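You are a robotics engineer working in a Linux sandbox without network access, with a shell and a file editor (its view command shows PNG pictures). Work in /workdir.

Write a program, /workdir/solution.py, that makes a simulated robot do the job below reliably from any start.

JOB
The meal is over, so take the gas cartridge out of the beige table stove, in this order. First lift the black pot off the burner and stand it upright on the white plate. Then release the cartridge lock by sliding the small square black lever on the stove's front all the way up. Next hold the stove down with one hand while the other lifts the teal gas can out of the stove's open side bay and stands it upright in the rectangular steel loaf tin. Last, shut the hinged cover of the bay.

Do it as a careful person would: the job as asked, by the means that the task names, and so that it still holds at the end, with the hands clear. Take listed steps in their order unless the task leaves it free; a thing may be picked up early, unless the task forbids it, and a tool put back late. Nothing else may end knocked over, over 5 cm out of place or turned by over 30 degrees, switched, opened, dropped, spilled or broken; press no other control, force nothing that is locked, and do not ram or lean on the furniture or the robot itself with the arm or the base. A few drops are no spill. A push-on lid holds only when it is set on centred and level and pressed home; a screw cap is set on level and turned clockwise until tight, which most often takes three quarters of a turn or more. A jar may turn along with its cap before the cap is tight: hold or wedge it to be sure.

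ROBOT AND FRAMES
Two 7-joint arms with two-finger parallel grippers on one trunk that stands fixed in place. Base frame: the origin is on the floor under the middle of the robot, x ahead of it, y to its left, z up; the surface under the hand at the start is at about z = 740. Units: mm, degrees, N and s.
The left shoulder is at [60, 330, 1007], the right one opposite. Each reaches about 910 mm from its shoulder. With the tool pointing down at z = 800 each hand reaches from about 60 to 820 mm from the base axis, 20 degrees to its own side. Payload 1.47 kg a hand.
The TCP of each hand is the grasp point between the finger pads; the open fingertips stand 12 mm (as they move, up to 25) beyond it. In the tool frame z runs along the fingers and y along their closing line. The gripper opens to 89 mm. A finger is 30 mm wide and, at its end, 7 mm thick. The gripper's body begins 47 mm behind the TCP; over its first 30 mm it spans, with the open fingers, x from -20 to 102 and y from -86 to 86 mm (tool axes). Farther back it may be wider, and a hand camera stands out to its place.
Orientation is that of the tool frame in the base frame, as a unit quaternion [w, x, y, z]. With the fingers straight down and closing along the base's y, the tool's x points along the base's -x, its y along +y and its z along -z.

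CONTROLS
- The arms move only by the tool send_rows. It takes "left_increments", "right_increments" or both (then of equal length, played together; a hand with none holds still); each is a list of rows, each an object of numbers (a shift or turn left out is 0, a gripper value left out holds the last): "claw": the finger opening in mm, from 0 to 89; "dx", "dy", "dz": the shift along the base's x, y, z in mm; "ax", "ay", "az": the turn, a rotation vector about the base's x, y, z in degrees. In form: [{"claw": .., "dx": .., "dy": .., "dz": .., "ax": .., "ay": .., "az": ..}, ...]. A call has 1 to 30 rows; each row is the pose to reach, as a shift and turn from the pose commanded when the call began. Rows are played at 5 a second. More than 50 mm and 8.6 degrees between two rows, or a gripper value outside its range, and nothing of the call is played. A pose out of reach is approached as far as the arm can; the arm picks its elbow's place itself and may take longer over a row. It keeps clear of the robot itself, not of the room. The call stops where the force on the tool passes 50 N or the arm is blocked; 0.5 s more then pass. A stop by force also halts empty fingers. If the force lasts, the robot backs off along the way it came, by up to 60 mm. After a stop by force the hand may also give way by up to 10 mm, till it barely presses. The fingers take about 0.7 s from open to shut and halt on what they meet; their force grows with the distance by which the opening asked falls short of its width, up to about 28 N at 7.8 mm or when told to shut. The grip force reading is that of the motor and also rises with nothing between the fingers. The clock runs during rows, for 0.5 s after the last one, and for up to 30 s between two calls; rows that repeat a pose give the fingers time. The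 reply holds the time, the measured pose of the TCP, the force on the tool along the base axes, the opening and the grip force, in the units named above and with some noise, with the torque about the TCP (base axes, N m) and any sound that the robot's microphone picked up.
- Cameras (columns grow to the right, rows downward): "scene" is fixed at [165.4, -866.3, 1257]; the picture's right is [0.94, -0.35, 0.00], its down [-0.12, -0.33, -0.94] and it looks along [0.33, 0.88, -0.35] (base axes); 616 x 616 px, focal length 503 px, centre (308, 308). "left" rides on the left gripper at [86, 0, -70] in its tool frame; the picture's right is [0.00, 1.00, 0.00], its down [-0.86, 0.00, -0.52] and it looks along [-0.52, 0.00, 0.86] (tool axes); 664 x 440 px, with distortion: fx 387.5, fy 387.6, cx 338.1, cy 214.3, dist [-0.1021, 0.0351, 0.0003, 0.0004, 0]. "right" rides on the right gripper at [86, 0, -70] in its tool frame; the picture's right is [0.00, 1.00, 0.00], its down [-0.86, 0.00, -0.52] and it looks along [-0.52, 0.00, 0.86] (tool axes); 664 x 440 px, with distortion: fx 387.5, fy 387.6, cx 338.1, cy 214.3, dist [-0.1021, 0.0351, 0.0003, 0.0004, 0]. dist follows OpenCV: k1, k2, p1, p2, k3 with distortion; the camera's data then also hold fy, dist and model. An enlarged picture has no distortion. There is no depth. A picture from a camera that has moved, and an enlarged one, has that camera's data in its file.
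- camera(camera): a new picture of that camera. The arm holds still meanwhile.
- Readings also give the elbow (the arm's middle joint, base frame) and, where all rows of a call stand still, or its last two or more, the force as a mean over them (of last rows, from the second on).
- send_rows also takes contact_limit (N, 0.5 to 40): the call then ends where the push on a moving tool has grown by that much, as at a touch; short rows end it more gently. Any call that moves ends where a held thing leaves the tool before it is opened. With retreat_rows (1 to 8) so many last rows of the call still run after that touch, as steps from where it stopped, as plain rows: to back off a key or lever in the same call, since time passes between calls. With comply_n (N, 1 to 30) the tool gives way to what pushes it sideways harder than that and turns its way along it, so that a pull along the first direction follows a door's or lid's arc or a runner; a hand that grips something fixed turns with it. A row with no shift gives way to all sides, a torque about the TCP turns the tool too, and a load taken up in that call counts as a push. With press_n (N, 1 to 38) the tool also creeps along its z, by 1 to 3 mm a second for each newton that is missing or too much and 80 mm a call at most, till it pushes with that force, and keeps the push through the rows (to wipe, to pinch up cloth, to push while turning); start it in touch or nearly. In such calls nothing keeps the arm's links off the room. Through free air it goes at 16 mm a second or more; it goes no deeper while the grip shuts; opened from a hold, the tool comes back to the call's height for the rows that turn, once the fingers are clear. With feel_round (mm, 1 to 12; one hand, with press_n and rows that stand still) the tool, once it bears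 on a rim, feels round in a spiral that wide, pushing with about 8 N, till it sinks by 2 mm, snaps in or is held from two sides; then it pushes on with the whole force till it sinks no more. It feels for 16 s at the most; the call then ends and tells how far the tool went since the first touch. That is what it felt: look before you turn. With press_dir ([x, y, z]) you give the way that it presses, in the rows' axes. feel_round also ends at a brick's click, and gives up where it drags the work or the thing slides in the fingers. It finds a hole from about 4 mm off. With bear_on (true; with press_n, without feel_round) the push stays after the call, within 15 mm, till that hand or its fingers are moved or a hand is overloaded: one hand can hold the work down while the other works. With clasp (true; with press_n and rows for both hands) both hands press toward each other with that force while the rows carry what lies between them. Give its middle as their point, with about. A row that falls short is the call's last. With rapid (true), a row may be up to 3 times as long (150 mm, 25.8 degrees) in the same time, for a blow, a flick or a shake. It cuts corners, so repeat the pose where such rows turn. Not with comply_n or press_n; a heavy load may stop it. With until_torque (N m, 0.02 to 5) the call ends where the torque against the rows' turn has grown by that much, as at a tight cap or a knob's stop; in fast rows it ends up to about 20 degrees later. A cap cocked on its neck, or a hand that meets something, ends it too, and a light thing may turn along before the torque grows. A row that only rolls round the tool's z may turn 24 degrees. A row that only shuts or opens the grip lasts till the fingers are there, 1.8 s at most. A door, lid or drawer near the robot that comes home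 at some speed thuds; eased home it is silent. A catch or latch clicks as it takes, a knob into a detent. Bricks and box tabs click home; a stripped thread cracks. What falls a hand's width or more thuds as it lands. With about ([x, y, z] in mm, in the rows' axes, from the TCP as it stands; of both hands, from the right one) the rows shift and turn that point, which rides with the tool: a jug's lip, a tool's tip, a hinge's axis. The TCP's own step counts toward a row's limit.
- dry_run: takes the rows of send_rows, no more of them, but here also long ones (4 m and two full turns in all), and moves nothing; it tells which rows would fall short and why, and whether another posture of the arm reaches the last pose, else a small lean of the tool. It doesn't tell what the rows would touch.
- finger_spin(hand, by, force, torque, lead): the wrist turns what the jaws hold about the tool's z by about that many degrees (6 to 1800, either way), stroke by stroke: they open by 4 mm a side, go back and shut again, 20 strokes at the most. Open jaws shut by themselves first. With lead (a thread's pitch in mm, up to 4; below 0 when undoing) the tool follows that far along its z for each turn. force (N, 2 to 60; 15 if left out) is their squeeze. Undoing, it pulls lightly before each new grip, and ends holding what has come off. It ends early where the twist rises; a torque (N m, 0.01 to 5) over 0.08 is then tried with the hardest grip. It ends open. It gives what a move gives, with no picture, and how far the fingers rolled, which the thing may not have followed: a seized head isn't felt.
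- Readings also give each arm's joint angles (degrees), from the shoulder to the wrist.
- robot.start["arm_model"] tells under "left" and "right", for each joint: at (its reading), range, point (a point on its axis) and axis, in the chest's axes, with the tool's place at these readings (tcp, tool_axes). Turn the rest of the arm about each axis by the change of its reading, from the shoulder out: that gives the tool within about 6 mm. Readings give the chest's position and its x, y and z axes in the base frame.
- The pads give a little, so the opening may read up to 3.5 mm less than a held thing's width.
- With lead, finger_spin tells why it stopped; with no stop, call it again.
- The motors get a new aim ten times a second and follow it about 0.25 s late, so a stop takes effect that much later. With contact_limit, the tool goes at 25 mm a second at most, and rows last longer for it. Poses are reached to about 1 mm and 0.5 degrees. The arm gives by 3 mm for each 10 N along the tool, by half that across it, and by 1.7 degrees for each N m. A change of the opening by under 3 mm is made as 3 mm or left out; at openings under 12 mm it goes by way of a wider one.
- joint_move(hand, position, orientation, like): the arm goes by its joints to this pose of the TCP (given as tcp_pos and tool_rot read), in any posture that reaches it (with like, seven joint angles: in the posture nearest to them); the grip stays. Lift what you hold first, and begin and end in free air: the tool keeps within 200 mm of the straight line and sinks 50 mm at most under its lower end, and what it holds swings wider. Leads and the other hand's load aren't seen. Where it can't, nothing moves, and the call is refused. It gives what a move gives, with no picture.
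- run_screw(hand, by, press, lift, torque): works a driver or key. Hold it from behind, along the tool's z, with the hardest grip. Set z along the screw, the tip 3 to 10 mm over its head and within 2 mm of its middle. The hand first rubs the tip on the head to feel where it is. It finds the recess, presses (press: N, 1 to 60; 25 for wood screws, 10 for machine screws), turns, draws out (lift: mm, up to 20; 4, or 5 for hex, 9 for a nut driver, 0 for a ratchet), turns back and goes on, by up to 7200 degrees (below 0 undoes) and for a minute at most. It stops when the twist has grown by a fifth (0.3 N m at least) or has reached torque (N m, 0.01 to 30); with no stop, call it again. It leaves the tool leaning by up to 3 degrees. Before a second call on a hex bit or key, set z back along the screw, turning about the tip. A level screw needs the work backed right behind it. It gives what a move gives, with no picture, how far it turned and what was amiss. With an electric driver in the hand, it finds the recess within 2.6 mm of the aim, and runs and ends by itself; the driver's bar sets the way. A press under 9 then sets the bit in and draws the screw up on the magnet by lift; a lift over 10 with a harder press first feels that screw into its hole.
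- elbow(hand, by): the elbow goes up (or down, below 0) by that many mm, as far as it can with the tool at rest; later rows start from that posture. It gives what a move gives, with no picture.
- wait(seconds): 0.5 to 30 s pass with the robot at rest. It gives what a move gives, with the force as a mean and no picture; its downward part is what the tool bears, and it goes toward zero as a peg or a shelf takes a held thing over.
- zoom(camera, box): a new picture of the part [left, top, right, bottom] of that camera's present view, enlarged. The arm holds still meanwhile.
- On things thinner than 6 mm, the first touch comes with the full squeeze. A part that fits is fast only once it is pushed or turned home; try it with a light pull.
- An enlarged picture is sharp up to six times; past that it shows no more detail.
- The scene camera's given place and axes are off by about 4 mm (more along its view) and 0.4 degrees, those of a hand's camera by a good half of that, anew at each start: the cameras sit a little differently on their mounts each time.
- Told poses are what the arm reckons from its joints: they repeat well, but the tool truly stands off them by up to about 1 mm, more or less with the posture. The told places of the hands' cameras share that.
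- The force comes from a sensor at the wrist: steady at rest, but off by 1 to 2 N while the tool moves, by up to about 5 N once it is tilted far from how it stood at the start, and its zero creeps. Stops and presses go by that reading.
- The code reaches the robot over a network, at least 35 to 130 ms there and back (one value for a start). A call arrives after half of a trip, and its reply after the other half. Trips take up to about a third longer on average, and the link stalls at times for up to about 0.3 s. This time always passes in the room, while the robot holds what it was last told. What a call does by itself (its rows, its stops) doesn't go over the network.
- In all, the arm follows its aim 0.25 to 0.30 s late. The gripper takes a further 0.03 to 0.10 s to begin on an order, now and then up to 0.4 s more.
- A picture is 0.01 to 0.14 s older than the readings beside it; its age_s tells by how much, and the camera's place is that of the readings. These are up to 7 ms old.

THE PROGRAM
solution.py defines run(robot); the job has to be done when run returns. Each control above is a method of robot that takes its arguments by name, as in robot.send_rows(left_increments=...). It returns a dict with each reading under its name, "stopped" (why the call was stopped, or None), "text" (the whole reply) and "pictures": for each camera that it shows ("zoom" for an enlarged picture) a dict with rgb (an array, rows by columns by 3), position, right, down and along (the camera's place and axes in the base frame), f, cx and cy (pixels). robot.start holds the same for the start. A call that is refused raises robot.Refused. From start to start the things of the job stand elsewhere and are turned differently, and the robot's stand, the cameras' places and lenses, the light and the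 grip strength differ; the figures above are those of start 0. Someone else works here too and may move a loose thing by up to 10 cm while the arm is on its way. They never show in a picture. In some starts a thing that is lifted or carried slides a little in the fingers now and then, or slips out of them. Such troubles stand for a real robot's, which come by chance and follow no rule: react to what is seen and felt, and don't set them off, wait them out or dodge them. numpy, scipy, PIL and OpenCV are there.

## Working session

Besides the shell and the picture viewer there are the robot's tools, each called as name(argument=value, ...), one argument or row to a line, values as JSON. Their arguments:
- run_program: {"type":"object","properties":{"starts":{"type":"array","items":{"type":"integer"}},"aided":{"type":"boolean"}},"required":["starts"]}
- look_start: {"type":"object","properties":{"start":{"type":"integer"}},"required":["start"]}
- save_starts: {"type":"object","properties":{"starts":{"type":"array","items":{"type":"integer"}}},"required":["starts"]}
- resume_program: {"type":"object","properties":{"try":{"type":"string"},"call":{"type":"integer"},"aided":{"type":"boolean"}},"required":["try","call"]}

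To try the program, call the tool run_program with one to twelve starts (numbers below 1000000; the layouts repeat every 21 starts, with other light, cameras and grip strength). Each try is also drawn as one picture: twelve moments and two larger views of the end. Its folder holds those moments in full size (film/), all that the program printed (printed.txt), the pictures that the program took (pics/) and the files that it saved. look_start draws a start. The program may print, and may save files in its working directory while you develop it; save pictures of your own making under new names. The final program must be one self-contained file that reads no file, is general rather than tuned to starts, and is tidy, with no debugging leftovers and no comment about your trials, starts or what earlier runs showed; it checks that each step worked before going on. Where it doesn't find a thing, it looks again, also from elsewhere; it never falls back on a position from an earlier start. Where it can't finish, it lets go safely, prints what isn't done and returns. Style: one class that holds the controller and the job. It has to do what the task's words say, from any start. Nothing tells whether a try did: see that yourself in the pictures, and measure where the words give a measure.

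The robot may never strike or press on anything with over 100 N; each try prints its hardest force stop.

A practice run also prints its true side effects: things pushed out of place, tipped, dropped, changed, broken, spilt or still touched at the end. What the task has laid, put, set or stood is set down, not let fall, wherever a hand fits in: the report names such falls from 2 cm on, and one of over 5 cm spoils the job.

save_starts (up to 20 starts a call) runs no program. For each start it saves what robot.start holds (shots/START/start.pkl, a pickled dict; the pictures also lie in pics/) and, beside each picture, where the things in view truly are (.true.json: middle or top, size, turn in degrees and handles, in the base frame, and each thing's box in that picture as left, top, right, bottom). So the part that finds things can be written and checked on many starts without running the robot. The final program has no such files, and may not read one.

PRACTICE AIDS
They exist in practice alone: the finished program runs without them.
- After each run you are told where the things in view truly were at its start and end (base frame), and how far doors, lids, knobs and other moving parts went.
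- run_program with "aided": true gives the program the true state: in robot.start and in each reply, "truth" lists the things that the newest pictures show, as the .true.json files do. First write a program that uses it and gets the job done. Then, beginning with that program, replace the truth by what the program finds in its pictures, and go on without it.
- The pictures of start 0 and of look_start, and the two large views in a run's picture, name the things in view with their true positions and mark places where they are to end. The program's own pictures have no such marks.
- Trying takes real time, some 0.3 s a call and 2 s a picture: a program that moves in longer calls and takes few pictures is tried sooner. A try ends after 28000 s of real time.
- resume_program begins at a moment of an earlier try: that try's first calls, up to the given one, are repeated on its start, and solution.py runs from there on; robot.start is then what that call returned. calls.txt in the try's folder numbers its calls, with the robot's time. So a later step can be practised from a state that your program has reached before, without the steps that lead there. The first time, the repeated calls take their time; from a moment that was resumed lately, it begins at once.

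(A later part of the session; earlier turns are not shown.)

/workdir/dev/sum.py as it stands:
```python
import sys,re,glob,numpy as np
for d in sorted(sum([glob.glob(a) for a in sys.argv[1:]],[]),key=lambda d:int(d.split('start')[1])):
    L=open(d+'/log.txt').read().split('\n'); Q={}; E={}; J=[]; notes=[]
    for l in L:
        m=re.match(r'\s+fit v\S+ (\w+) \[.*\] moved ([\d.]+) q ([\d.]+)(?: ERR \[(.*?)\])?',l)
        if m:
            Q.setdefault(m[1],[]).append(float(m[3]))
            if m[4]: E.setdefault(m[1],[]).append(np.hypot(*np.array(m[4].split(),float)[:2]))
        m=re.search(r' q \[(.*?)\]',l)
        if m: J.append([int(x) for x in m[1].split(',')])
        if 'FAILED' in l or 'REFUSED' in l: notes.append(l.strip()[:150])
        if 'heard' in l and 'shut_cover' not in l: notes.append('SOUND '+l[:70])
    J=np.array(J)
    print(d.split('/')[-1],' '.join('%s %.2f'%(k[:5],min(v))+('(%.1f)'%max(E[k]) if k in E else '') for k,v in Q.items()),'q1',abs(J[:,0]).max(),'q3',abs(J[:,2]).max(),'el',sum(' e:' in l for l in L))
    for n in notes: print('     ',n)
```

run_program(
  starts=[101,102,104,105,106,108,109],
  aided=true,
)

```text
start 101: the program ran to its end; ended at 234 s after 173 calls; force stops 0; side effects: none; picture: runs/015_start101/film.png
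truly, at the start (base frame, mm): earthenware pot middle [450.0, 145.0, 887.0], turned 90.0 degrees; lunch plate middle [764.0, 109.0, 751.0], turned -11.0 degrees; gas can lock lever middle [308.0, 53.0, 774.0], slid to 25.0 (shut 0.0, open 25.0); table gas stove middle [450.0, 100.0, 794.0], turned -90.0 degrees; butane can middle [452.0, -17.0, 844.0], turned 90.0 degrees; steel loaf tin middle [818.0, -141.0, 770.0], turned -128.0 degrees; gas can cover middle [453.0, -78.0, 870.0], turned to 110.0 degrees (shut 0.0, open 110.0); rice bowl middle [430.0, 350.0, 768.0], turned 90.0 degrees; gas can claw middle [394.0, -4.0, 818.0], slid to 50.0 (shut 0.0, open 50.0); table gas stove knob knob middle [309.0, -15.0, 783.0], turned to 0.0 degrees (shut 0.0, open 150.0); spoon middle [449.0, 450.0, 743.0], turned 8.0 degrees; chopstick middle [450.0, 490.0, 741.0], turned 8.0 degrees; chilli middle [459.0, -311.0, 752.0], turned 102.0 degrees; chopstick middle [450.0, 506.0, 741.0], turned 8.0 degrees; chilli middle [490.0, -313.0, 752.0], turned 98.0 degrees; bamboo basket middle [505.0, -320.0, 758.0], turned 90.0 degrees
truly, at the end (base frame, mm): earthenware pot middle [764.0, 103.0, 787.0], turned 112.0 degrees; lunch plate middle [764.0, 105.0, 751.0], turned -14.0 degrees; gas can lock lever middle [309.0, 52.0, 799.0], slid to 0.1 (shut 0.0, open 25.0); table gas stove middle [450.0, 100.0, 794.0], turned -90.0 degrees; butane can middle [819.0, -141.0, 836.0], turned 122.0 degrees; steel loaf tin middle [818.0, -141.0, 770.0], turned -128.0 degrees; gas can cover middle [453.0, -16.0, 824.0], turned to -0.0 degrees (shut 0.0, open 110.0); rice bowl middle [430.0, 350.0, 768.0], turned 90.0 degrees; chilli middle [459.0, -311.0, 752.0], turned 102.0 degrees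; chilli middle [490.0, -313.0, 752.0], turned 98.0 degrees; bamboo basket middle [505.0, -320.0, 758.0], turned 90.0 degrees; chilli middle [520.0, -315.0, 752.0], turned 94.0 degrees; chilli middle [550.0, -316.0, 752.0], turned 90.0 degrees
truly, parts that move: gas can lock lever slides from 0 (shut) to 25 (open) mm: 25 at the start, -0 to 25 on the way, 0.1 at the end; gas can cover turns from 0 (shut) to 110 (open) degrees: 110 at the start, -0 to 110 on the way, -0 at the end; gas can claw slides from 0 (shut) to 50 (open) mm: 50 at the start, -0 to 50 on the way, 0 at the end; table gas stove knob knob turns from 0 (shut) to 150 (open) degrees: 0 at the start, 0 to 0 on the way, 0 at the end; gas regulator pin slides from 0 (shut) to 2 (open) mm: 0 at the start, 0 to 0 on the way, 0 at the end
FAILED move_pot 0 the pot does not stand upright in the middle of the plate
The pot is on the plate, the gas can is in the tin and the cover is shut.

start 102: the program ran to its end; ended at 246 s after 171 calls; force stops 0; side effects: none; picture: runs/015_start102/film.png
truly, at the start (base frame, mm): earthenware pot middle [500.0, 95.0, 887.0], turned 90.0 degrees; lunch plate middle [751.0, 123.0, 751.0], turned 84.0 degrees; gas can lock lever middle [358.0, 3.0, 774.0], slid to 25.0 (shut 0.0, open 25.0); table gas stove middle [500.0, 50.0, 794.0], turned -90.0 degrees; butane can middle [502.0, -67.0, 844.0], turned 90.0 degrees; steel loaf tin middle [783.0, -146.0, 770.0], turned 148.0 degrees; gas can cover middle [503.0, -128.0, 870.0], turned to 110.0 degrees (shut 0.0, open 110.0); gas can claw middle [444.0, -54.0, 818.0], slid to 50.0 (shut 0.0, open 50.0); table gas stove knob knob middle [359.0, -65.0, 783.0], turned to 0.0 degrees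 (shut 0.0, open 150.0); rice bowl middle [480.0, 300.0, 768.0], turned 90.0 degrees
truly, at the end (base frame, mm): earthenware pot middle [783.0, 111.0, 787.0], turned 90.0 degrees; lunch plate middle [784.0, 112.0, 751.0], turned 86.0 degrees; gas can lock lever middle [359.0, 2.0, 799.0], slid to 0.1 (shut 0.0, open 25.0); table gas stove middle [500.0, 50.0, 794.0], turned -90.0 degrees; butane can middle [784.0, -145.0, 836.0], turned 122.0 degrees; steel loaf tin middle [783.0, -146.0, 770.0], turned 148.0 degrees; gas can cover middle [503.0, -66.0, 824.0], turned to -0.0 degrees (shut 0.0, open 110.0); rice bowl middle [480.0, 300.0, 768.0], turned 90.0 degrees; chilli middle [509.0, -361.0, 752.0], turned 102.0 degrees; chilli middle [540.0, -363.0, 752.0], turned 98.0 degrees; bamboo basket middle [555.0, -370.0, 758.0], turned 90.0 degrees; chopstick middle [500.0, 440.0, 741.0], turned 8.0 degrees; chilli middle [570.0, -365.0, 752.0], turned 94.0 degrees; table gas stove knob knob middle [359.0, -65.0, 783.0], turned to 0.0 degrees (shut 0.0, open 150.0); spoon middle [499.0, 400.0, 743.0], turned 8.0 degrees; chopstick middle [500.0, 456.0, 741.0], turned 8.0 degrees
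truly, parts that move: gas can lock lever slides from 0 (shut) to 25 (open) mm: 25 at the start, 0 to 25 on the way, 0.1 at the end; gas can cover turns from 0 (shut) to 110 (open) degrees: 110 at the start, -0 to 110 on the way, -0 at the end; gas can claw slides from 0 (shut) to 50 (open) mm: 50 at the start, 0 to 50 on the way, 0 at the end; table gas stove knob knob turns from 0 (shut) to 150 (open) degrees: 0 at the start, 0 to 0 on the way, 0 at the end; gas regulator pin slides from 0 (shut) to 2 (open) mm: 0 at the start, 0 to 0 on the way, -0 at the end
FAILED move_pot 0 the pot slipped out of the fingers
The pot is on the plate, the gas can is in the tin and the cover is shut.

start 104: the program ran to its end; ended at 205 s after 147 calls; force stops 0; side effects: none; picture: runs/015_start104/film.png
truly, at the start (base frame, mm): earthenware pot middle [410.0, 24.0, 887.0], turned 93.0 degrees; lunch plate middle [810.0, -11.0, 751.0], turned 178.0 degrees; gas can lock lever middle [275.0, -77.0, 774.0], slid to 25.0 (shut 0.0, open 25.0); table gas stove middle [413.0, -21.0, 794.0], turned -87.0 degrees; butane can middle [422.0, -137.0, 844.0], turned 93.0 degrees; steel loaf tin middle [838.0, -234.0, 770.0], turned -156.0 degrees; gas can cover middle [426.0, -198.0, 870.0], turned to 110.0 degrees (shut 0.0, open 110.0); gas can claw middle [363.0, -128.0, 818.0], slid to 50.0 (shut 0.0, open 50.0); gas regulator pin middle [316.0, -143.0, 784.0], slid to 0.0 (shut 0.0, open 2.0); table gas stove knob knob middle [279.0, -144.0, 783.0], turned to 0.0 degrees (shut 0.0, open 150.0); rice bowl middle [380.0, 250.0, 768.0], turned 90.0 degrees; chilli middle [409.0, -410.0, 752.0], turned 102.0 degrees; chilli middle [440.0, -412.0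, 752.0], turned 98.0 degrees; bamboo basket middle [455.0, -420.0, 758.0], turned 90.0 degrees; chilli middle [470.0, -414.0, 752.0], turned 94.0 degrees; chilli middle [500.0, -416.0, 752.0], turned 90.0 degrees
truly, at the end (base frame, mm): earthenware pot middle [808.0, -12.0, 787.0], turned 106.0 degrees; lunch plate middle [809.0, -10.0, 751.0], turned 178.0 degrees; gas can lock lever middle [275.0, -77.0, 799.0], slid to 0.1 (shut 0.0, open 25.0); table gas stove middle [413.0, -21.0, 794.0], turned -87.0 degrees; butane can middle [839.0, -233.0, 836.0], turned 115.0 degrees; steel loaf tin middle [838.0, -234.0, 770.0], turned -156.0 degrees; gas can cover middle [423.0, -136.0, 824.0], turned to -0.0 degrees (shut 0.0, open 110.0); rice bowl middle [380.0, 250.0, 768.0], turned 90.0 degrees; gas can claw middle [360.0, -78.0, 818.0], slid to 0.2 (shut 0.0, open 50.0); gas regulator pin middle [316.0, -143.0, 784.0], slid to -0.0 (shut 0.0, open 2.0); spoon middle [399.0, 350.0, 743.0], turned 8.0 degrees; chilli middle [409.0, -410.0, 752.0], turned 102.0 degrees; chopstick middle [400.0, 390.0, 741.0], turned 8.0 degrees; table gas stove knob knob middle [279.0, -144.0, 783.0], turned to 0.0 degrees (shut 0.0, open 150.0); chilli middle [440.0, -412.0, 752.0], turned 98.0 degrees; bamboo basket middle [455.0, -420.0, 758.0], turned 90.0 degrees
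truly, parts that move: gas can lock lever slides from 0 (shut) to 25 (open) mm: 25 at the start, 0 to 25 on the way, 0.1 at the end; gas can cover turns from 0 (shut) to 110 (open) degrees: 110 at the start, -0 to 110 on the way, -0 at the end; gas can claw slides from 0 (shut) to 50 (open) mm: 50 at the start, 0 to 50 on the way, 0.2 at the end; gas regulator pin slides from 0 (shut) to 2 (open) mm: 0 at the start, 0 to 0 on the way, -0 at the end; table gas stove knob knob turns from 0 (shut) to 150 (open) degrees: 0 at the start, 0 to 0 on the way, 0 at the end
The pot is on the plate, the gas can is in the tin and the cover is shut.

start 105: the program ran to its end; ended at 202 s after 141 calls; force stops 0; side effects: none; picture: runs/015_start105/film.png
truly, at the start (base frame, mm): earthenware pot middle [450.0, 95.0, 887.0], turned 90.0 degrees; lunch plate middle [817.0, -47.0, 751.0], turned 83.0 degrees; gas can lock lever middle [308.0, 3.0, 774.0], slid to 25.0 (shut 0.0, open 25.0); table gas stove middle [450.0, 50.0, 794.0], turned -90.0 degrees; butane can middle [452.0, -66.0, 844.0], turned 90.0 degrees; steel loaf tin middle [768.0, -244.0, 770.0], turned 2.0 degrees; gas can cover middle [453.0, -128.0, 870.0], turned to 110.0 degrees (shut 0.0, open 110.0); gas can claw middle [394.0, -54.0, 818.0], slid to 50.0 (shut 0.0, open 50.0); rice bowl middle [430.0, 300.0, 768.0], turned 90.0 degrees; chilli middle [459.0, -360.0, 752.0], turned 102.0 degrees; table gas stove knob knob middle [309.0, -65.0, 783.0], turned to 0.0 degrees (shut 0.0, open 150.0); chilli middle [490.0, -362.0, 752.0], turned 98.0 degrees; bamboo basket middle [505.0, -370.0, 758.0], turned 90.0 degrees; chilli middle [520.0, -364.0, 752.0], turned 94.0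 degrees; chilli middle [550.0, -366.0, 752.0], turned 90.0 degrees
truly, at the end (base frame, mm): earthenware pot middle [816.0, -49.0, 787.0], turned 103.0 degrees; lunch plate middle [816.0, -47.0, 751.0], turned 83.0 degrees; gas can lock lever middle [309.0, 3.0, 799.0], slid to 0.1 (shut 0.0, open 25.0); table gas stove middle [450.0, 50.0, 794.0], turned -90.0 degrees; butane can middle [768.0, -244.0, 836.0], turned 115.0 degrees; steel loaf tin middle [768.0, -244.0, 770.0], turned 2.0 degrees; gas can cover middle [453.0, -65.0, 824.0], turned to -0.0 degrees (shut 0.0, open 110.0); rice bowl middle [430.0, 300.0, 768.0], turned 90.0 degrees; chilli middle [459.0, -360.0, 752.0], turned 102.0 degrees; chilli middle [490.0, -362.0, 752.0], turned 98.0 degrees; bamboo basket middle [505.0, -370.0, 758.0], turned 90.0 degrees; chilli middle [520.0, -364.0, 752.0], turned 94.0 degrees; spoon middle [449.0, 400.0, 743.0], turned 8.0 degrees; chopstick middle [450.0, 440.0, 741.0], turned 8.0 degrees; chilli middle [550.0, -366.0, 752.0], turned 90.0 degrees; chopstick middle [450.0, 456.0, 741.0], turned 8.0 degrees
truly, parts that move: gas can lock lever slides from 0 (shut) to 25 (open) mm: 25 at the start, 0 to 25 on the way, 0.1 at the end; gas can cover turns from 0 (shut) to 110 (open) degrees: 110 at the start, -0 to 110 on the way, -0 at the end; gas can claw slides from 0 (shut) to 50 (open) mm: 50 at the start, 0 to 50 on the way, 0.2 at the end; table gas stove knob knob turns from 0 (shut) to 150 (open) degrees: 0 at the start, 0 to 0 on the way, 0 at the end; gas regulator pin slides from 0 (shut) to 2 (open) mm: 0 at the start, 0 to 0 on the way, 0 at the end
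FAILED move_can 0 the left hand did not meet the stove
The pot is on the plate, the gas can is in the tin and the cover is shut.

start 106: the program ran to its end; ended at 198 s after 140 calls; force stops 1, the hardest at 51 N; side effects: none; picture: runs/015_start106/film.png
truly, at the start (base frame, mm): earthenware pot middle [400.0, 145.0, 887.0], turned 90.0 degrees; lunch plate middle [764.0, 134.0, 751.0], turned 166.0 degrees; gas can lock lever middle [258.0, 53.0, 774.0], slid to 25.0 (shut 0.0, open 25.0); table gas stove middle [400.0, 100.0, 794.0], turned -90.0 degrees; butane can middle [402.0, -16.0, 844.0], turned 90.0 degrees; steel loaf tin middle [764.0, -155.0, 770.0], turned -79.0 degrees; gas can cover middle [403.0, -78.0, 870.0], turned to 110.0 degrees (shut 0.0, open 110.0); gas can claw middle [344.0, -4.0, 818.0], slid to 50.0 (shut 0.0, open 50.0); bamboo basket middle [455.0, -320.0, 758.0], turned 90.0 degrees; chilli middle [409.0, -310.0, 752.0], turned 102.0 degrees; chilli middle [440.0, -312.0, 752.0], turned 98.0 degrees; chilli middle [470.0, -314.0, 752.0], turned 94.0 degrees; chilli middle [500.0, -316.0, 752.0], turned 90.0 degrees; table gas stove knob knob middle [259.0, -15.0, 783.0], turned to 0.0 degrees (shut 0.0, open 150.0); rice bowl middle [380.0, 350.0, 768.0], turned 90.0 degrees
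truly, at the end (base frame, mm): earthenware pot middle [762.0, 131.0, 787.0], turned 114.0 degrees; lunch plate middle [763.0, 134.0, 751.0], turned 166.0 degrees; gas can lock lever middle [258.0, 52.0, 799.0], slid to 0.1 (shut 0.0, open 25.0); table gas stove middle [400.0, 100.0, 794.0], turned -90.0 degrees; butane can middle [763.0, -153.0, 836.0], turned 121.0 degrees; steel loaf tin middle [764.0, -155.0, 770.0], turned -79.0 degrees; gas can cover middle [403.0, -15.0, 824.0], turned to -0.0 degrees (shut 0.0, open 110.0); rice bowl middle [380.0, 350.0, 768.0], turned 90.0 degrees; chilli middle [409.0, -310.0, 752.0], turned 102.0 degrees; chilli middle [440.0, -312.0, 752.0], turned 98.0 degrees; bamboo basket middle [455.0, -320.0, 758.0], turned 90.0 degrees; chilli middle [470.0, -314.0, 752.0], turned 94.0 degrees; chilli middle [500.0, -316.0, 752.0], turned 90.0 degrees; gas can claw middle [344.0, 46.0, 818.0], slid to 0.2 (shut 0.0, open 50.0); spoon middle [399.0, 450.0, 743.0], turned 8.0 degrees; chopstick middle [400.0, 490.0, 741.0], turned 8.0 degrees
truly, parts that move: gas can lock lever slides from 0 (shut) to 25 (open) mm: 25 at the start, 0 to 25 on the way, 0.1 at the end; gas can cover turns from 0 (shut) to 110 (open) degrees: 110 at the start, -0 to 110 on the way, -0 at the end; gas can claw slides from 0 (shut) to 50 (open) mm: 50 at the start, 0 to 50 on the way, 0.2 at the end; table gas stove knob knob turns from 0 (shut) to 150 (open) degrees: 0 at the start, 0 to 0 on the way, 0 at the end; gas regulator pin slides from 0 (shut) to 2 (open) mm: 0 at the start, 0 to 0 on the way, 0 at the end
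FAILED move_can 0 the left hand was stopped on its way
The pot is on the plate, the gas can is in the tin and the cover is shut.

start 108: the program ran to its end; ended at 220 s after 161 calls; force stops 0; side effects: none; picture: runs/015_start108/film.png
truly, at the start (base frame, mm): earthenware pot middle [432.0, 50.0, 887.0], turned 97.0 degrees; lunch plate middle [757.0, 133.0, 751.0], turned -69.0 degrees; gas can lock lever middle [302.0, -59.0, 774.0], slid to 25.0 (shut 0.0, open 25.0); table gas stove middle [437.0, 5.0, 794.0], turned -83.0 degrees; butane can middle [453.0, -110.0, 844.0], turned 97.0 degrees; steel loaf tin middle [835.0, -169.0, 770.0], turned -102.0 degrees; gas can cover middle [461.0, -171.0, 870.0], turned to 110.0 degrees (shut 0.0, open 110.0); gas can claw middle [394.0, -104.0, 818.0], slid to 50.0 (shut 0.0, open 50.0); table gas stove knob knob middle [310.0, -126.0, 783.0], turned to 0.0 degrees (shut 0.0, open 150.0); chilli middle [459.0, -310.0, 752.0], turned 102.0 degrees; chilli middle [490.0, -312.0, 752.0], turned 98.0 degrees; bamboo basket middle [505.0, -320.0, 758.0], turned 90.0 degrees; chilli middle [520.0, -314.0, 752.0], turned 94.0 degrees; chilli middle [550.0, -316.0, 752.0], turned 90.0 degrees
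truly, at the end (base frame, mm): earthenware pot middle [756.0, 130.0, 787.0], turned 114.0 degrees; lunch plate middle [756.0, 133.0, 751.0], turned -69.0 degrees; gas can lock lever middle [302.0, -59.0, 799.0], slid to 0.2 (shut 0.0, open 25.0); table gas stove middle [437.0, 5.0, 794.0], turned -83.0 degrees; butane can middle [836.0, -168.0, 836.0], turned 120.0 degrees; steel loaf tin middle [835.0, -169.0, 770.0], turned -102.0 degrees; gas can cover middle [453.0, -109.0, 824.0], turned to -0.0 degrees (shut 0.0, open 110.0); rice bowl middle [430.0, 350.0, 768.0], turned 90.0 degrees; chilli middle [459.0, -310.0, 752.0], turned 102.0 degrees; chilli middle [490.0, -312.0, 752.0], turned 98.0 degrees; gas regulator pin middle [347.0, -123.0, 784.0], slid to 0.0 (shut 0.0, open 2.0); bamboo basket middle [505.0, -320.0, 758.0], turned 90.0 degrees; chilli middle [520.0, -314.0, 752.0], turned 94.0 degrees; gas can claw middle [388.0, -55.0, 818.0], slid to 0.3 (shut 0.0, open 50.0); table gas stove knob knob middle [311.0, -126.0, 783.0], turned to 0.0 degrees (shut 0.0, open 150.0); chilli middle [550.0, -316.0, 752.0], turned 90.0 degrees
truly, parts that move: gas can lock lever slides from 0 (shut) to 25 (open) mm: 25 at the start, 0 to 25 on the way, 0.2 at the end; gas can cover turns from 0 (shut) to 110 (open) degrees: 110 at the start, -0 to 110 on the way, -0 at the end; gas can claw slides from 0 (shut) to 50 (open) mm: 50 at the start, 0 to 50 on the way, 0.3 at the end; table gas stove knob knob turns from 0 (shut) to 150 (open) degrees: 0 at the start, 0 to 0 on the way, 0 at the end; gas regulator pin slides from 0 (shut) to 2 (open) mm: 0 at the start, 0 to 0 on the way, 0 at the end
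The pot is on the plate, the gas can is in the tin and the cover is shut.

start 109: the program ran to its end; ended at 213 s after 152 calls; force stops 0; side effects: none; picture: runs/015_start109/film.png
truly, at the start (base frame, mm): earthenware pot middle [402.0, 134.0, 887.0], turned 88.0 degrees; lunch plate middle [859.0, 222.0, 751.0], turned 148.0 degrees; gas can lock lever middle [258.0, 46.0, 774.0], slid to 25.0 (shut 0.0, open 25.0); table gas stove middle [401.0, 89.0, 794.0], turned -92.0 degrees; butane can middle [399.0, -27.0, 844.0], turned 88.0 degrees; steel loaf tin middle [770.0, -143.0, 770.0], turned 165.0 degrees; gas can cover middle [398.0, -89.0, 870.0], turned to 110.0 degrees (shut 0.0, open 110.0); gas can claw middle [342.0, -13.0, 818.0], slid to 50.0 (shut 0.0, open 50.0); chilli middle [459.0, -260.0, 752.0], turned 102.0 degrees; chilli middle [490.0, -262.0, 752.0], turned 98.0 degrees; bamboo basket middle [505.0, -270.0, 758.0], turned 90.0 degrees; chilli middle [520.0, -264.0, 752.0], turned 94.0 degrees; chilli middle [550.0, -266.0, 752.0], turned 90.0 degrees; table gas stove knob knob middle [256.0, -21.0, 783.0], turned to 0.0 degrees (shut 0.0, open 150.0); rice bowl middle [430.0, 400.0, 768.0], turned 90.0 degrees
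truly, at the end (base frame, mm): earthenware pot middle [858.0, 219.0, 787.0], turned 123.0 degrees; lunch plate middle [859.0, 222.0, 751.0], turned 148.0 degrees; gas can lock lever middle [258.0, 46.0, 799.0], slid to 0.1 (shut 0.0, open 25.0); table gas stove middle [401.0, 89.0, 794.0], turned -92.0 degrees; butane can middle [770.0, -145.0, 836.0], turned 123.0 degrees; steel loaf tin middle [770.0, -143.0, 770.0], turned 165.0 degrees; gas can cover middle [400.0, -26.0, 824.0], turned to -0.0 degrees (shut 0.0, open 110.0); rice bowl middle [430.0, 400.0, 768.0], turned 90.0 degrees; chilli middle [459.0, -260.0, 752.0], turned 102.0 degrees; chilli middle [490.0, -262.0, 752.0], turned 98.0 degrees; bamboo basket middle [505.0, -270.0, 758.0], turned 90.0 degrees; chilli middle [520.0, -264.0, 752.0], turned 94.0 degrees; chilli middle [550.0, -266.0, 752.0], turned 90.0 degrees; gas can claw middle [343.0, 37.0, 818.0], slid to 0.3 (shut 0.0, open 50.0); spoon middle [449.0, 500.0, 743.0], turned 8.0 degrees; gas regulator pin middle [293.0, -24.0, 784.0], slid to 0.0 (shut 0.0, open 2.0)
truly, parts that move: gas can lock lever slides from 0 (shut) to 25 (open) mm: 25 at the start, -0 to 25 on the way, 0.1 at the end; gas can cover turns from 0 (shut) to 110 (open) degrees: 110 at the start, -0 to 110 on the way, -0 at the end; gas can claw slides from 0 (shut) to 50 (open) mm: 50 at the start, -0 to 50 on the way, 0.3 at the end; table gas stove knob knob turns from 0 (shut) to 150 (open) degrees: 0 at the start, 0 to 0 on the way, 0 at the end; gas regulator pin slides from 0 (shut) to 2 (open) mm: 0 at the start, 0 to 0 on the way, 0 at the end
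The pot is on the plate, the gas can is in the tin and the cover is shut.
```

```bash
cd /workdir; cp dev/main.py solution.py; python3 dev/sum.py 'runs/015_*'
```

```text
015_start101 stove 0.67(5.2) plate 0.00(36.3) tin 0.50(1.1) pot 0.40(2.3) claw 0.17 can 0.70(0.7) handl 0.88 bay 0.07 q1 71 q3 47 el 2
      !! FAILED move_pot 0 RuntimeError('the pot does not stand upright in the middle of the plate')
015_start102 stove 0.29(131.6) plate 0.02(91.7) tin 0.61(2.6) pot 0.04(243.5) claw 0.14 can 0.69(1.9) handl 0.88 bay 0.06 q1 60 q3 37 el 2
      !! FAILED move_pot 0 RuntimeError('the pot slipped out of the fingers')
015_start104 stove 0.44(133.2) plate 0.02(39.3) tin 0.72(2.8) pot 0.58(1.6) claw 0.19 can 0.69(1.8) handl 0.90 bay 0.07 q1 62 q3 68 el 1
015_start105 stove 0.04(129.4) plate 0.85(1.3) tin 0.65(2.0) pot 0.54(1.8) claw 0.15 can 0.65(1.0) handl 0.88 bay 0.06 q1 62 q3 44 el 1
      !! FAILED move_can 0 RuntimeError('the left hand did not meet the stove')
015_start106 stove 0.04(51.8) plate 0.60(2.6) tin 0.50(4.2) pot 0.49(1.9) claw 0.15 can 0.63(1.6) handl 0.89 bay 0.06 q1 77 q3 48 el 2
      !! FAILED move_can 0 RuntimeError('the left hand was stopped on its way')
015_start108 stove 0.41(127.5) plate 0.64(1.6) tin 0.33(67.3) pot 0.58(2.5) claw 0.15 can 0.68(0.7) handl 0.87 bay 0.06 q1 64 q3 80 el 2
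015_start109 stove 0.57(3.2) plate 0.88(2.0) tin 0.59(2.2) pot 0.49(2.1) claw 0.15 can 0.67(1.3) handl 0.83 bay 0.06 q1 75 q3 48 el 1
```

```bash
cd /workdir; echo 102; sed -n '/## FAULT/,/grip_pot>grasp/p' runs/015_start102/log.txt | cut -c1-185 | grep -v 'park>'; echo; echo 106; sed -n '/## FAULT/,/FAILED/p' runs/015_start106/log.txt | cut -c1-185; echo; echo 108; sed -n '/## FAULT/,/release/p' runs/015_start108/log.txt | cut -c1-150 | grep -v 'carry>go\| can \[\| e:'
```

```text
102
## FAULT 102 
 63  97.5 s:move_pot>place_pot>seat_pot>carry>go L [838.8, 255.0, 852.3] F [-0.3, 0.1, -8.5] w 16.0 q [1, 52, 6, 70, -5, 28, 15] 
      fit v16 pot [844.2 182.9 782.3   0.   -0.    0. ] moved 2.2 q 0.49 ERR [ 1.2  2.9 -3.7] tilt 1
      fit v16 plate [842.1 183.  738.2   0.    0.    0. ] moved 1.8 q 0.02 ERR [58.1 71.  -1.8] tilt 0
 66 100.5 s:move_pot>place_pot>carry_pot>carry>go L [839.3, 255.6, 950.5] F [-0.2, 0.0, -7.8] w 16.0 q [1, 46, 6, 65, -4, 40, 14] 
 67 103.9 s:move_pot>place_pot>carry_pot>carry>go L [524.0, 163.4, 952.2] F [0.1, 0.1, -8.6] w 16.0 q [-4, -11, 24, 142, 28, 20, -19] 
 68 108.2 j:move_pot>place_pot>find_plate>look_at_plate>travel R [725.5, 41.8, 1032.6] F [0.6, 0.1, -0.3] w 88.9 q [18, 30, 14, 88, 73, 14, -89] 
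      fit v17 plate [785.9 111.5 738.1   0.    0.    0. ] moved 2.2 q 0.92 ERR [ 1.9 -0.5 -1.9] tilt 0
 71 111.0 j:move_pot>place_pot>find_plate>look_at_plate>travel R [668.1, -29.7, 1033.3] F [0.7, 0.1, -0.3] w 88.9 q [20, 15, 4, 107, 91, 21, -104] 
      fit v18 plate [785.3 111.2 738.2   0.    0.    0. ] moved 1.5 q 0.93 ERR [ 1.3 -0.8 -1.8] tilt 0
 74 115.9 s:move_pot>place_pot>seat_pot>carry_pot>carry>go L [779.5, 183.7, 952.2] F [0.0, -0.2, -8.8] w 16.0 q [3, 34, 11, 84, -13, 33, 27] 
      fit v19 pot [783.3 108.6 881.7  -0.6   0.6   0. ] moved 2.7 q 0.59 ERR [ 1.7  1.  -2.3] tilt 1
      fit v19 plate [785.  111.1 738.1   0.    0.    0. ] moved 0.3 q 0.89 ERR [ 1.  -0.9 -1.9] tilt 0
 77 118.8 s:move_pot>place_pot>seat_pot>carry>go L [780.2, 185.2, 854.0] F [0.1, 0.0, -8.1] w 16.0 q [6, 42, 6, 88, -16, 20, 30] 
      fit v20 pot [786.8 111.9 781.2   0.7  -0.7   0. ] moved 2.1 q 0.57 ERR [ 2.3  1.5 -3.8] tilt 0
      fit v20 plate [784.9 111.1 738.1   0.    0.    0. ] moved 0.1 q 0.91 ERR [ 0.9 -0.9 -1.9] tilt 0
 80 122.1 s:move_pot>place_pot>seat_pot>carry>go L [779.1, 185.5, 839.5] F [0.1, 0.0, -8.4] w 16.0 q [5, 43, 7, 88, -17, 20, 31] 
 81 124.2 s:move_pot>place_pot>seat_pot>lower>touch L [779.9, 185.6, 815.9] F [1.0, 0.0, -5.8] w 16.0 q [5, 46, 8, 88, -16, 17, 30] STOP stopped in row 1 (left hand): the force on the t
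      fit v21 pot [784.8 111.  744.7   0.4   0.2   0. ] moved 0.3 q 0.59 ERR [ 2.9  0.8 -4.3] tilt 2
      fit v21 plate [784.6 111.1 738.1   0.    0.    0. ] moved 0.3 q 0.84 ERR [ 0.6 -0.9 -1.9] tilt 0
 84 127.0 s:move_pot>place_pot>release L [779.7, 184.0, 816.3] F [0.2, 0.0, 0.0] w 35.0 q [5, 46, 7, 88, -17, 17, 31] 
 85 128.5 s:move_pot>place_pot>go L [768.6, 184.3, 926.1] F [-0.1, -0.1, -0.1] w 35.0 q [4, 34, 10, 89, -13, 28, 28] 
      fit v22 pot [783.6 110.9 746.    0.    1.2  -0. ] moved 1.8 q 0.73 ERR [ 1.4 -0.2 -2. ] tilt 2
      fit v22 plate [784.7 111.  738.1   0.    0.    0. ] moved 0.1 q 0.85 ERR [ 0.7 -1.  -1.9] tilt 0
== release_lock 0
 90 136.5 j:release_lock>find_tin>travel R [713.9, -165.1, 1028.4] F [0.9, 0.2, -0.5] w 88.9 q [14, 14, 0, 108, 0, 15, 0] 
 91 137.6 s:release_lock>find_tin>travel>go R [714.6, -163.8, 973.6] F [0.4, 0.4, -0.2] w 88.9 q [14, 18, 0, 112, 0, 8, 0] 
      fit v23 tin [ 784.6 -145.6  737.3    0.     0.   147.7] moved 1.8 q 0.61 ERR [ 1.6  0.4 -2.7] tilt 0 dyaw -0.3
 94 140.2 s:release_lock>find_stove>look_at_stove>travel>go R [714.6, -164.3, 1027.9] F [0.4, 0.2, -0.7] w 88.9 q [14, 14, 1, 108, 0, 16, 0] 
 95 142.3 j:release_lock>find_stove>look_at_stove>travel R [421.4, -20.5, 1068.5] F [0.2, 0.1, -0.4] w 88.9 q [43, -16, 6, 126, -27, 52, 62] 
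      fit v24 stove [501.3  50.3 738.1  -0.   -0.    0.2] moved 0.4 q 0.85 ERR [ 1.2  0.3 -1.9] tilt 0 dyaw 0.2
 98 145.5 s:release_lock>go R [296.2, 2.5, 922.9] F [0.3, 0.4, -0.5] w 44.5 q [44, -17, 21, 147, -36, 40, 91] 
 99 146.9 s:release_lock>go R [329.2, 3.0, 813.2] F [0.3, 0.4, -0.2] w 44.5 q [36, 4, 22, 145, -67, 30, 116] 
100 148.8 s:release_lock>touch R [341.5, 2.9, 785.6] F [0.5, 0.0, -0.3] w 44.5 q [35, 11, 20, 142, -76, 29, 123] 
101 150.8 s:release_lock R [341.5, 3.0, 785.6] F [0.0, 0.9, 0.6] w 24.7 q [35, 11, 20, 142, -76, 29, 123] 
102 152.3 s:release_lock>touch R [341.5, 3.0, 806.0] F [0.7, 0.8, -1.6] w 24.7 q [35, 7, 21, 144, -70, 29, 117] 
103 153.8 s:release_lock>touch R [341.5, 2.9, 810.6] F [-0.6, -0.4, -0.3] w 24.7 q [35, 6, 21, 144, -68, 29, 116] STOP stopped in row 4 (right hand): the force on the tool changed by as
104 155.1 s:release_lock R [341.5, 2.9, 810.6] F [0.3, 0.4, -0.4] w 44.1 q [35, 6, 21, 144, -68, 29, 116] 
105 156.7 s:release_lock>go R [296.3, 2.6, 923.0] F [0.2, -0.2, -0.5] w 44.1 q [42, -17, 23, 147, -34, 40, 90] 
106 158.1 s:release_lock>find_stove>look_at_stove>travel>go R [295.9, 2.6, 1028.5] F [0.5, -0.1, -0.6] w 44.1 q [45, -26, 20, 137, -24, 55, 76] 
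107 159.5 j:release_lock>find_stove>look_at_stove>travel R [422.0, -20.5, 1068.2] F [0.0, 0.0, -0.3] w 44.1 q [42, -16, 7, 126, -27, 52, 62] 
108 160.9 s:release_lock>find_stove>look_at_stove>travel>go R [420.6, -19.7, 1068.3] F [0.3, 0.4, -0.5] w 88.9 q [42, -17, 7, 126, -27, 52, 62] 
      fit v25 stove [501.4  50.  738.1  -0.   -0.    0.2] moved 0.3 q 0.85 ERR [ 1.4  0.  -1.9] tilt 0 dyaw 0.2
      fit v25 claw [502.5  49.9 738.1  -0.   -0.    0.2] moved 1.1 q 0.14 
== move_can 0
111 164.0 j:move_can>move_can>hold_stove>travel L [396.1, 171.1, 1028.5] F [0.2, 0.0, 0.1] w 35.0 q [26, -21, -1, 127, 0, 74, -4] 
112 165.1 s:move_can>move_can>hold_stove>travel>go L [395.3, 172.4, 991.8] F [0.0, -0.1, -0.2] w 0.0 q [26, -20, -1, 133, 0, 67, -4] 
113 166.6 s:move_can>move_can>hold_stove>go L [395.8, 171.1, 857.2] F [0.2, 0.1, -0.1] w 0.0 q [26, -9, 0, 146, 0, 42, -5] 
114 168.1 s:move_can>move_can>hold_stove>touch L [396.4, 170.9, 844.4] F [-0.1, 0.1, 0.8] w 0.0 q [26, -7, 0, 147, 0, 40, -5] STOP stopped in row 1 (left hand): the force on the tool ch
115 169.9 s:move_can>move_can>hold_stove L [396.5, 170.8, 844.3] F [-6.6, 3.3, 16.3] w 0.0 q [25, -7, 0, 147, 0, 40, -4] 
116 171.7 j:move_can>move_can>find_can>travel R [411.1, -36.2, 1028.5] F [0.4, -0.1, 0.0] w 88.9 q [53, -13, 6, 132, -56, 62, 106] 
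117 172.9 s:move_can>move_can>find_can>travel>go R [410.7, -36.4, 969.9] F [0.2, -0.1, -0.3] w 84.7 q [52, -8, 7, 136, -61, 57, 114] 
      fit v26 can [503.5 -66.  911.3   0.1  -0.    0. ] moved 0.2 q 0.80 ERR [ 1.5  1.2 -2. ] tilt 0
120 175.2 s:move_can>move_can>pick_can>go R [454.6, -49.6, 932.0] F [0.4, -0.4, -0.2] w 84.7 q [48, -2, 3, 136, -69, 50, 118] 
      fit v27 can [503.1 -66.1 911.6  -0.    0.1   0. ] moved 0.5 q 0.80 ERR [ 1.   0.9 -1.7] tilt 0
123 179.3 s:move_can>move_can>pick_can>touch R [494.2, -64.0, 896.2] F [0.2, 0.0, -0.2] w 84.7 q [44, 6, 0, 133, -77, 44, 123] 
      fit v28 can [502.9 -66.3 911.1  -0.1  -0.    0. ] moved 0.5 q 0.69 ERR [ 1.   0.6 -2.2] tilt 0
126 181.4 s:move_can>move_can>pick_can>touch R [494.7, -62.9, 896.5] F [0.3, 0.0, -0.1] w 84.7 q [44, 6, 0, 133, -77, 44, 123] 
127 183.1 s:move_can>move_can>pick_can>grasp R [494.4, -62.8, 896.7] F [0.9, -0.1, 3.1] w 60.8 q [44, 6, 0, 133, -77, 44, 123] 
128 185.1 s:move_can>move_can>pick_can>touch R [494.6, -63.5, 926.2] F [0.7, -0.1, -3.3] w 60.8 q [44, 2, 1, 133, -73, 45, 118] 
129 188.2 s:move_can>move_can>pick_can>go R [495.4, -63.2, 1074.4] F [0.5, 0.0, -2.9] w 60.8 q [44, -10, 2, 124, -57, 56, 94] 
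      fit v29 can [ 504.2  -66.1 1089.    -0.1    0.     0. ] moved 0.6 q 0.74 ERR [ 1.2 -0.2 -2.3] tilt 0
132 190.3 s:move_can>move_can>place_can>check_tin>check_tin>carry>go R [495.3, -63.3, 1074.8] F [0.5, 0.2, -3.1] w 60.8 q [44, -10, 2, 124, -57, 56, 94] 
133 192.4 s:move_can>move_can>place_can>check_tin>check_tin>carry>go R [556.7, -203.0, 1074.1] F [0.1, 0.5, -3.7] w 60.8 q [49, -24, -37, 141, -49, 12, 37] 
134 193.5 e:move_can>move_can>place_can>check_tin>check_tin>carry R [556.7, -203.1, 1073.3] F [0.6, 0.5, -3.6] w 60.8 q [38, -22, -27, 142, -37, 9, 28] 
      fit v30 can [ 566.3 -201.3 1088.3   -0.     0.1    0. ] moved 0.5 q 0.71 ERR [ 1.2  0.7 -2. ] tilt 0
      fit v30 tin [ 785.4 -145.   737.2    0.     0.   148. ] moved 1.0 q 0.92 ERR [ 2.4  1.  -2.8] tilt 0 dyaw 0.0
      fit v30 tin [ 785.  -145.1  738.     0.     0.   148.1] moved 1.5 q 0.91 ERR [ 2.   0.9 -2. ] tilt 0 dyaw 0.1
137 197.7 s:move_can>move_can>place_can>carry>go R [775.9, -147.0, 1074.2] F [0.5, 0.3, -3.6] w 60.8 q [42, 26, -31, 92, 33, 17, -22] 
138 198.9 e:move_can>move_can>place_can>carry R [775.4, -146.9, 1074.9] F [0.7, 0.4, -3.6] w 60.8 q [28, 23, -15, 94, 16, 14, -11] 
139 200.3 s:move_can>move_can>place_can>carry>go R [775.6, -148.1, 976.1] F [0.9, 0.7, -3.7] w 60.8 q [20, 29, -5, 100, 21, 0, -18] 
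      fit v31 can [ 784.5 -146.6  987.4    0.    -0.1    0. ] moved 2.6 q 0.74 ERR [ 1.6  0.4 -1.9] tilt 0
142 202.5 s:move_can>move_can>place_can>carry>go R [775.5, -147.4, 959.2] F [0.7, 0.2, -3.8] w 60.8 q [20, 31, -4, 100, 21, -2, -18] 
143 206.3 s:move_can>move_can>place_can>lower>touch R [775.9, -147.1, 891.6] F [0.9, 0.3, -1.1] w 60.8 q [15, 38, 3, 101, 20, -10, -19] STOP stopped in row 3 (right hand): the force on 
144 208.0 s:move_can>move_can>place_can>release R [775.4, -147.0, 891.5] F [0.6, 0.4, -0.6] w 84.4 q [15, 38, 3, 101, 20, -10, -19] 
145 209.5 s:move_can>move_can>place_can>go R [688.9, -169.0, 964.8] F [0.8, 0.4, -0.6] w 84.4 q [14, 16, 4, 123, 22, -10, -20] 
      fit v32 can [ 785.1 -144.9  903.5   -0.     0.1    0. ] moved 0.5 q 0.85 ERR [ 0.9  0.1 -1.8] tilt 0
148 212.0 s:move_can>move_can>can_in_tin>travel>go R [649.9, -178.2, 998.0] F [0.6, 0.5, -0.3] w 84.4 q [23, 6, -6, 130, 20, -7, -18] 
      fit v33 tin [ 785.2 -145.8  737.1    0.     0.   147.8] moved 0.7 q 0.84 ERR [ 2.2  0.2 -2.9] tilt 0 dyaw -0.2
== shut_cover 0
154 218.8 s:shut_cover>find_stove>look_at_stove>travel>go R [650.6, -178.4, 1028.4] F [0.7, 0.5, -0.7] w 84.4 q [33, 2, -18, 129, 4, -2, -3] 
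155 221.0 j:shut_cover>find_stove>look_at_stove>travel R [422.2, -20.4, 1067.8] F [0.4, 0.4, -0.6] w 84.4 q [42, -16, 6, 126, -27, 52, 62] 
      fit v34 stove [501.3  50.3 738.4  -0.   -0.    0.2] moved 0.4 q 0.86 ERR [ 1.3  0.3 -1.6] tilt 0 dyaw 0.2
158 224.2 s:shut_cover>go R [452.1, -174.8, 998.4] F [0.0, 0.1, -0.4] w 0.0 q [38, -21, -12, 137, -14, 51, 33] 
159 226.2 s:shut_cover>go R [451.9, -174.6, 904.2] F [0.3, 0.2, -0.1] w 0.0 q [36, -13, -13, 146, -15, 34, 35] 
160 228.9 s:shut_cover>touch R [451.7, -125.1, 903.2] F [-0.1, -0.1, -0.1] w 0.0 q [38, -8, -9, 141, -15, 35, 41] 
161 231.1 s:shut_cover>touch R [452.1, -89.4, 898.6] F [0.1, 0.4, -0.4] w 0.0 q [40, -4, -6, 137, -15, 35, 45] 
162 232.8 s:shut_cover>touch R [451.6, -68.5, 883.0] F [0.0, 0.1, -0.1] w 0.0 q [41, 0, -5, 136, -16, 33, 48] 
163 234.4 s:shut_cover>touch R [451.3, -54.3, 863.8] F [0.2, 0.1, -0.1] w 0.0 q [41, 4, -4, 135, -17, 30, 51]  heard: thud
164 238.0 s:shut_cover>touch R [452.4, -55.1, 852.4] F [0.2, -0.1, 0.3] w 0.0 q [41, 5, -4, 135, -17, 29, 51] STOP stopped in row 15 (right hand): the force on the tool changed by as mu
165 239.0 s:shut_cover>go R [450.8, -55.0, 910.2] F [0.4, -0.1, 0.3] w 0.0 q [41, -2, -3, 132, -14, 38, 48] 
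166 240.5 s:shut_cover>look_at_stove>travel>go R [450.9, -55.4, 1028.2] F [0.1, 0.2, -0.1] w 0.0 q [41, -9, -2, 120, -11, 58, 44] 
167 241.9 j:shut_cover>look_at_stove>travel R [421.5, -19.9, 1069.1] F [0.5, 0.2, -0.4] w 0.0 q [42, -16, 7, 126, -27, 52, 61] 
168 242.9 s:shut_cover>look_at_stove>travel>go R [421.4, -19.8, 1067.9] F [0.5, 0.0, -0.5] w 88.9 q [42, -16, 7, 126, -27, 52, 62] 
      fit v35 handle [500.9  48.9 738.5  -0.   -0.    0.2] moved 1.5 q 0.88 
      fit v35 bay [501.3  51.9 738.4  -0.   -0.    0.2] moved 1.5 q 0.06 

106
## FAULT 106 
 71 101.5 j:move_can>move_can>hold_stove>travel L [333.9, 190.4, 1029.4] F [0.0, 0.0, -0.1] w 34.8 q [28, -34, 0, 137, 0, 77, -3] 
 72 102.5 s:move_can>move_can>hold_stove>travel>go L [335.6, 191.6, 993.5] F [-0.1, 0.2, 0.2] w 0.0 q [27, -33, 0, 142, 0, 71, -3] 
 73 104.2 s:move_can>move_can>hold_stove>go L [334.3, 190.9, 864.6] F [0.0, 0.1, 0.3] w 0.0 q [27, -22, 0, 157, 0, 46, -2] STOP stopped in row 4 (left hand): the force on the tool passe
!! FAILED move_can 0 RuntimeError('the left hand was stopped on its way')

108
## FAULT 108 
103 142.4 s:move_can>move_can>place_can>lower>touch R [758.8, -156.2, 957.4] F [0.9, 0.6, -0.8] w 60.8 q [23, 28, -6, 104, 34, -3, -29] STOP stopped i
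104 143.4 s:move_can>move_can>place_can>go R [758.4, -157.2, 976.2] F [0.3, 0.7, -3.2] w 60.8 q [26, 27, -10, 104, 33, 0, -27] 
109 148.2 s:move_can>move_can>place_can>lower>touch R [759.6, -153.3, 957.1] F [0.3, 0.4, -1.1] w 60.8 q [23, 29, -5, 104, 34, -2, -29] STOP stopped i
110 149.9 s:move_can>move_can>place_can>go R [760.2, -153.7, 977.2] F [0.0, 0.3, -3.5] w 60.8 q [26, 27, -9, 103, 32, 1, -27] 
115 155.5 s:move_can>move_can>place_can>lower>touch R [757.8, -160.4, 956.9] F [0.3, 0.2, -0.8] w 60.8 q [21, 28, -4, 105, 33, -3, -29] STOP stopped i
116 157.1 s:move_can>move_can>place_can>go R [758.1, -162.3, 976.9] F [0.9, 0.6, -3.0] w 60.8 q [24, 26, -8, 104, 32, 0, -27] 
      fit v25 tin [ 768.7 -157.4  739.5    0.     0.    77.6] moved 2.6 q 0.33 ERR [-66.3  11.6  -0.5] tilt 0 dyaw -0.4
      fit v25 tin [ 835.3 -171.5  740.2    0.     0.    78.5] moved 3.6 q 0.70 ERR [ 0.3 -2.5  0.2] tilt 0 dyaw 0.5
126 172.0 s:move_can>move_can>place_can>lower>touch R [826.6, -173.9, 960.7] F [0.9, 0.8, -1.0] w 60.8 q [24, 40, -13, 86, 35, 5, -27] STOP stopped in
127 173.7 s:move_can>move_can>place_can>go R [827.3, -173.8, 982.1] F [0.4, 0.1, -3.5] w 60.8 q [26, 38, -16, 85, 34, 8, -25] 
132 180.8 s:move_can>move_can>place_can>lower>touch R [827.7, -170.0, 905.0] F [0.6, 0.6, -0.8] w 60.8 q [19, 45, -5, 86, 36, -2, -30] STOP stopped in
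133 182.2 s:move_can>move_can>place_can>release R [828.1, -169.1, 905.0] F [0.2, 0.7, -0.3] w 84.2 q [19, 45, -5, 86, 36, -2, -30] 
```

```bash
cd /workdir; sed -n '/== move_pot 0/,/## FAULT/p' runs/015_start102/log.txt | cut -c1-215 | sed 's/ q \[[^]]*\]//' | grep -v 'park>'; cat runs/015_start102/printed.txt | head -5
```

```text
== move_pot 0
 25  37.7 j:move_pot>find_pot>travel L [468.2, 105.5, 1040.1] F [0.1, 0.1, -0.3] w 88.9 
      fit v8 pot [501.1  94.6 847.4  -0.3  -0.3   0. ] moved 1.3 q 0.91 ERR [ 0.9 -0.2 -0.6] tilt 0
 28  41.1 s:move_pot>grip_pot>go L [523.3, 163.9, 966.4] F [-0.2, 0.1, 0.0] w 44.8 
 29  44.0 s:move_pot>grip_pot>touch L [522.8, 163.7, 910.8] F [0.3, -0.1, 0.2] w 44.8 
 30  45.6 s:move_pot>grip_pot>grasp L [523.0, 163.9, 911.2] F [1.0, 2.1, 1.1] w 9.1 
 31  48.3 j:move_pot>find_plate>look_at_plate>travel R [633.4, -17.4, 1032.0] F [0.9, 0.0, -0.5] w 88.9 
      fit v9 plate [750.9 124.2 738.2   0.    0.    0. ] moved 1.1 q 0.92 ERR [-0.1  1.2 -1.8] tilt 0
 34  52.3 s:move_pot>lift_pot>go L [523.0, 164.2, 945.8] F [0.0, 0.0, -8.3] w 10.6 
 35  54.3 s:move_pot>place_pot>seat_pot>carry_pot>carry>go L [705.6, 190.6, 945.3] F [-0.5, -0.3, 0.0] w 0.0 STOP stopped in row 8 (left hand): the held thing left the tool; the comma
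!! FAILED move_pot 0 RuntimeError('the pot slipped out of the fingers')
== move_pot 1
 39  63.4 j:move_pot>find_pot>travel L [672.7, 117.1, 1077.5] F [0.3, -0.1, -0.1] w 0.0 
 40  65.6 s:move_pot>find_pot>travel>go L [672.6, 114.3, 1076.6] F [0.0, -0.1, -0.1] w 88.9 
      fit v10 pot [711.  116.1 883.5  -0.1   1.4   0. ] moved 3.2 q 0.04 ERR [-74.    3.2 135.5] tilt 3
      fit v10 pot [787.9 114.1 747.8   0.3  -2.7   0. ] moved 9.8 q 0.87 ERR [ 0.1  0.9 -0.3] tilt 3
      fit v10 pot [758.8 133.7 843.2  -0.4  -0.    0. ] moved 3.6 q 0.11 ERR [-27.2  21.   95.2] tilt 3
      fit v10 pot [543.   97.8 849.1  -1.3  -0.2   0. ] moved 3.6 q 0.34 ERR [-243.1  -14.3  101.1] tilt 3
 43  69.8 s:move_pot>grip_pot>go L [782.9, 186.5, 866.3] F [0.0, -0.2, 0.1] w 45.2 
 44  72.6 s:move_pot>grip_pot>touch L [782.8, 185.5, 812.4] F [-0.1, -0.2, 0.3] w 45.2 
 45  74.3 s:move_pot>grip_pot>grasp L [781.7, 185.5, 812.5] F [-3.1, 0.6, 0.5] w 15.2 
 46  77.0 j:move_pot>look_at_plate>travel R [632.3, -16.3, 1031.9] F [0.6, 0.2, -0.8] w 88.9 
 49  80.3 s:move_pot>lift_pot>go L [782.4, 186.0, 847.0] F [0.1, -0.6, -8.9] w 15.6 
 50  82.5 s:move_pot>place_pot>seat_pot>carry_pot>carry>go L [783.3, 185.1, 945.6] F [0.5, 0.0, -8.2] w 15.6 
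 51  83.6 s:move_pot>place_pot>seat_pot>carry_pot>carry>go L [739.8, 195.7, 944.2] F [-0.1, 0.3, -8.5] w 16.0 
      fit v12 pot [746.4 123.9 874.8   0.8  -1.1   0. ] moved 7.0 q 0.55 ERR [ 0.7  2.3 -2.2] tilt 0
      fit v12 plate [750.7 122.2 738.2   0.    0.    0. ] moved 2.0 q 0.02 ERR [-33.3  10.2  -1.8] tilt 0
 54  87.4 s:move_pot>place_pot>carry_pot>carry>go L [525.7, 164.4, 950.2] F [0.0, 0.0, -8.5] w 16.0 
      fit v13 plate [783.9 112.8 738.2   0.    0.    0. ] moved 0.8 q 0.92 ERR [-0.1  0.8 -1.8] tilt 0
 57  89.8 s:move_pot>place_pot>find_plate>look_at_plate>travel>go R [665.7, -29.2, 1032.0] F [0.8, -0.2, -1.0] w 88.9 
      fit v14 plate [784.1 112.5 738.2   0.    0.    0. ] moved 0.5 q 0.91 ERR [ 0.1  0.5 -1.8] tilt 0
 60  94.1 s:move_pot>place_pot>seat_pot>carry_pot>carry>go L [779.2, 185.4, 949.0] F [0.3, -0.3, -8.3] w 16.0 
      fit v15 pot [784.3 112.5 880.6  -0.2   0.4  -0. ] moved 0.5 q 0.57 ERR [ 0.5  1.7 -2.4] tilt 1
      fit v15 plate [783.8 112.3 738.2   0.    0.    0. ] moved 0.4 q 0.87 ERR [-0.2  0.3 -1.8] tilt 0
## FAULT 102 
FAILED move_pot 0 the pot slipped out of the fingers
The pot is on the plate, the gas can is in the tin and the cover is shut.
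```

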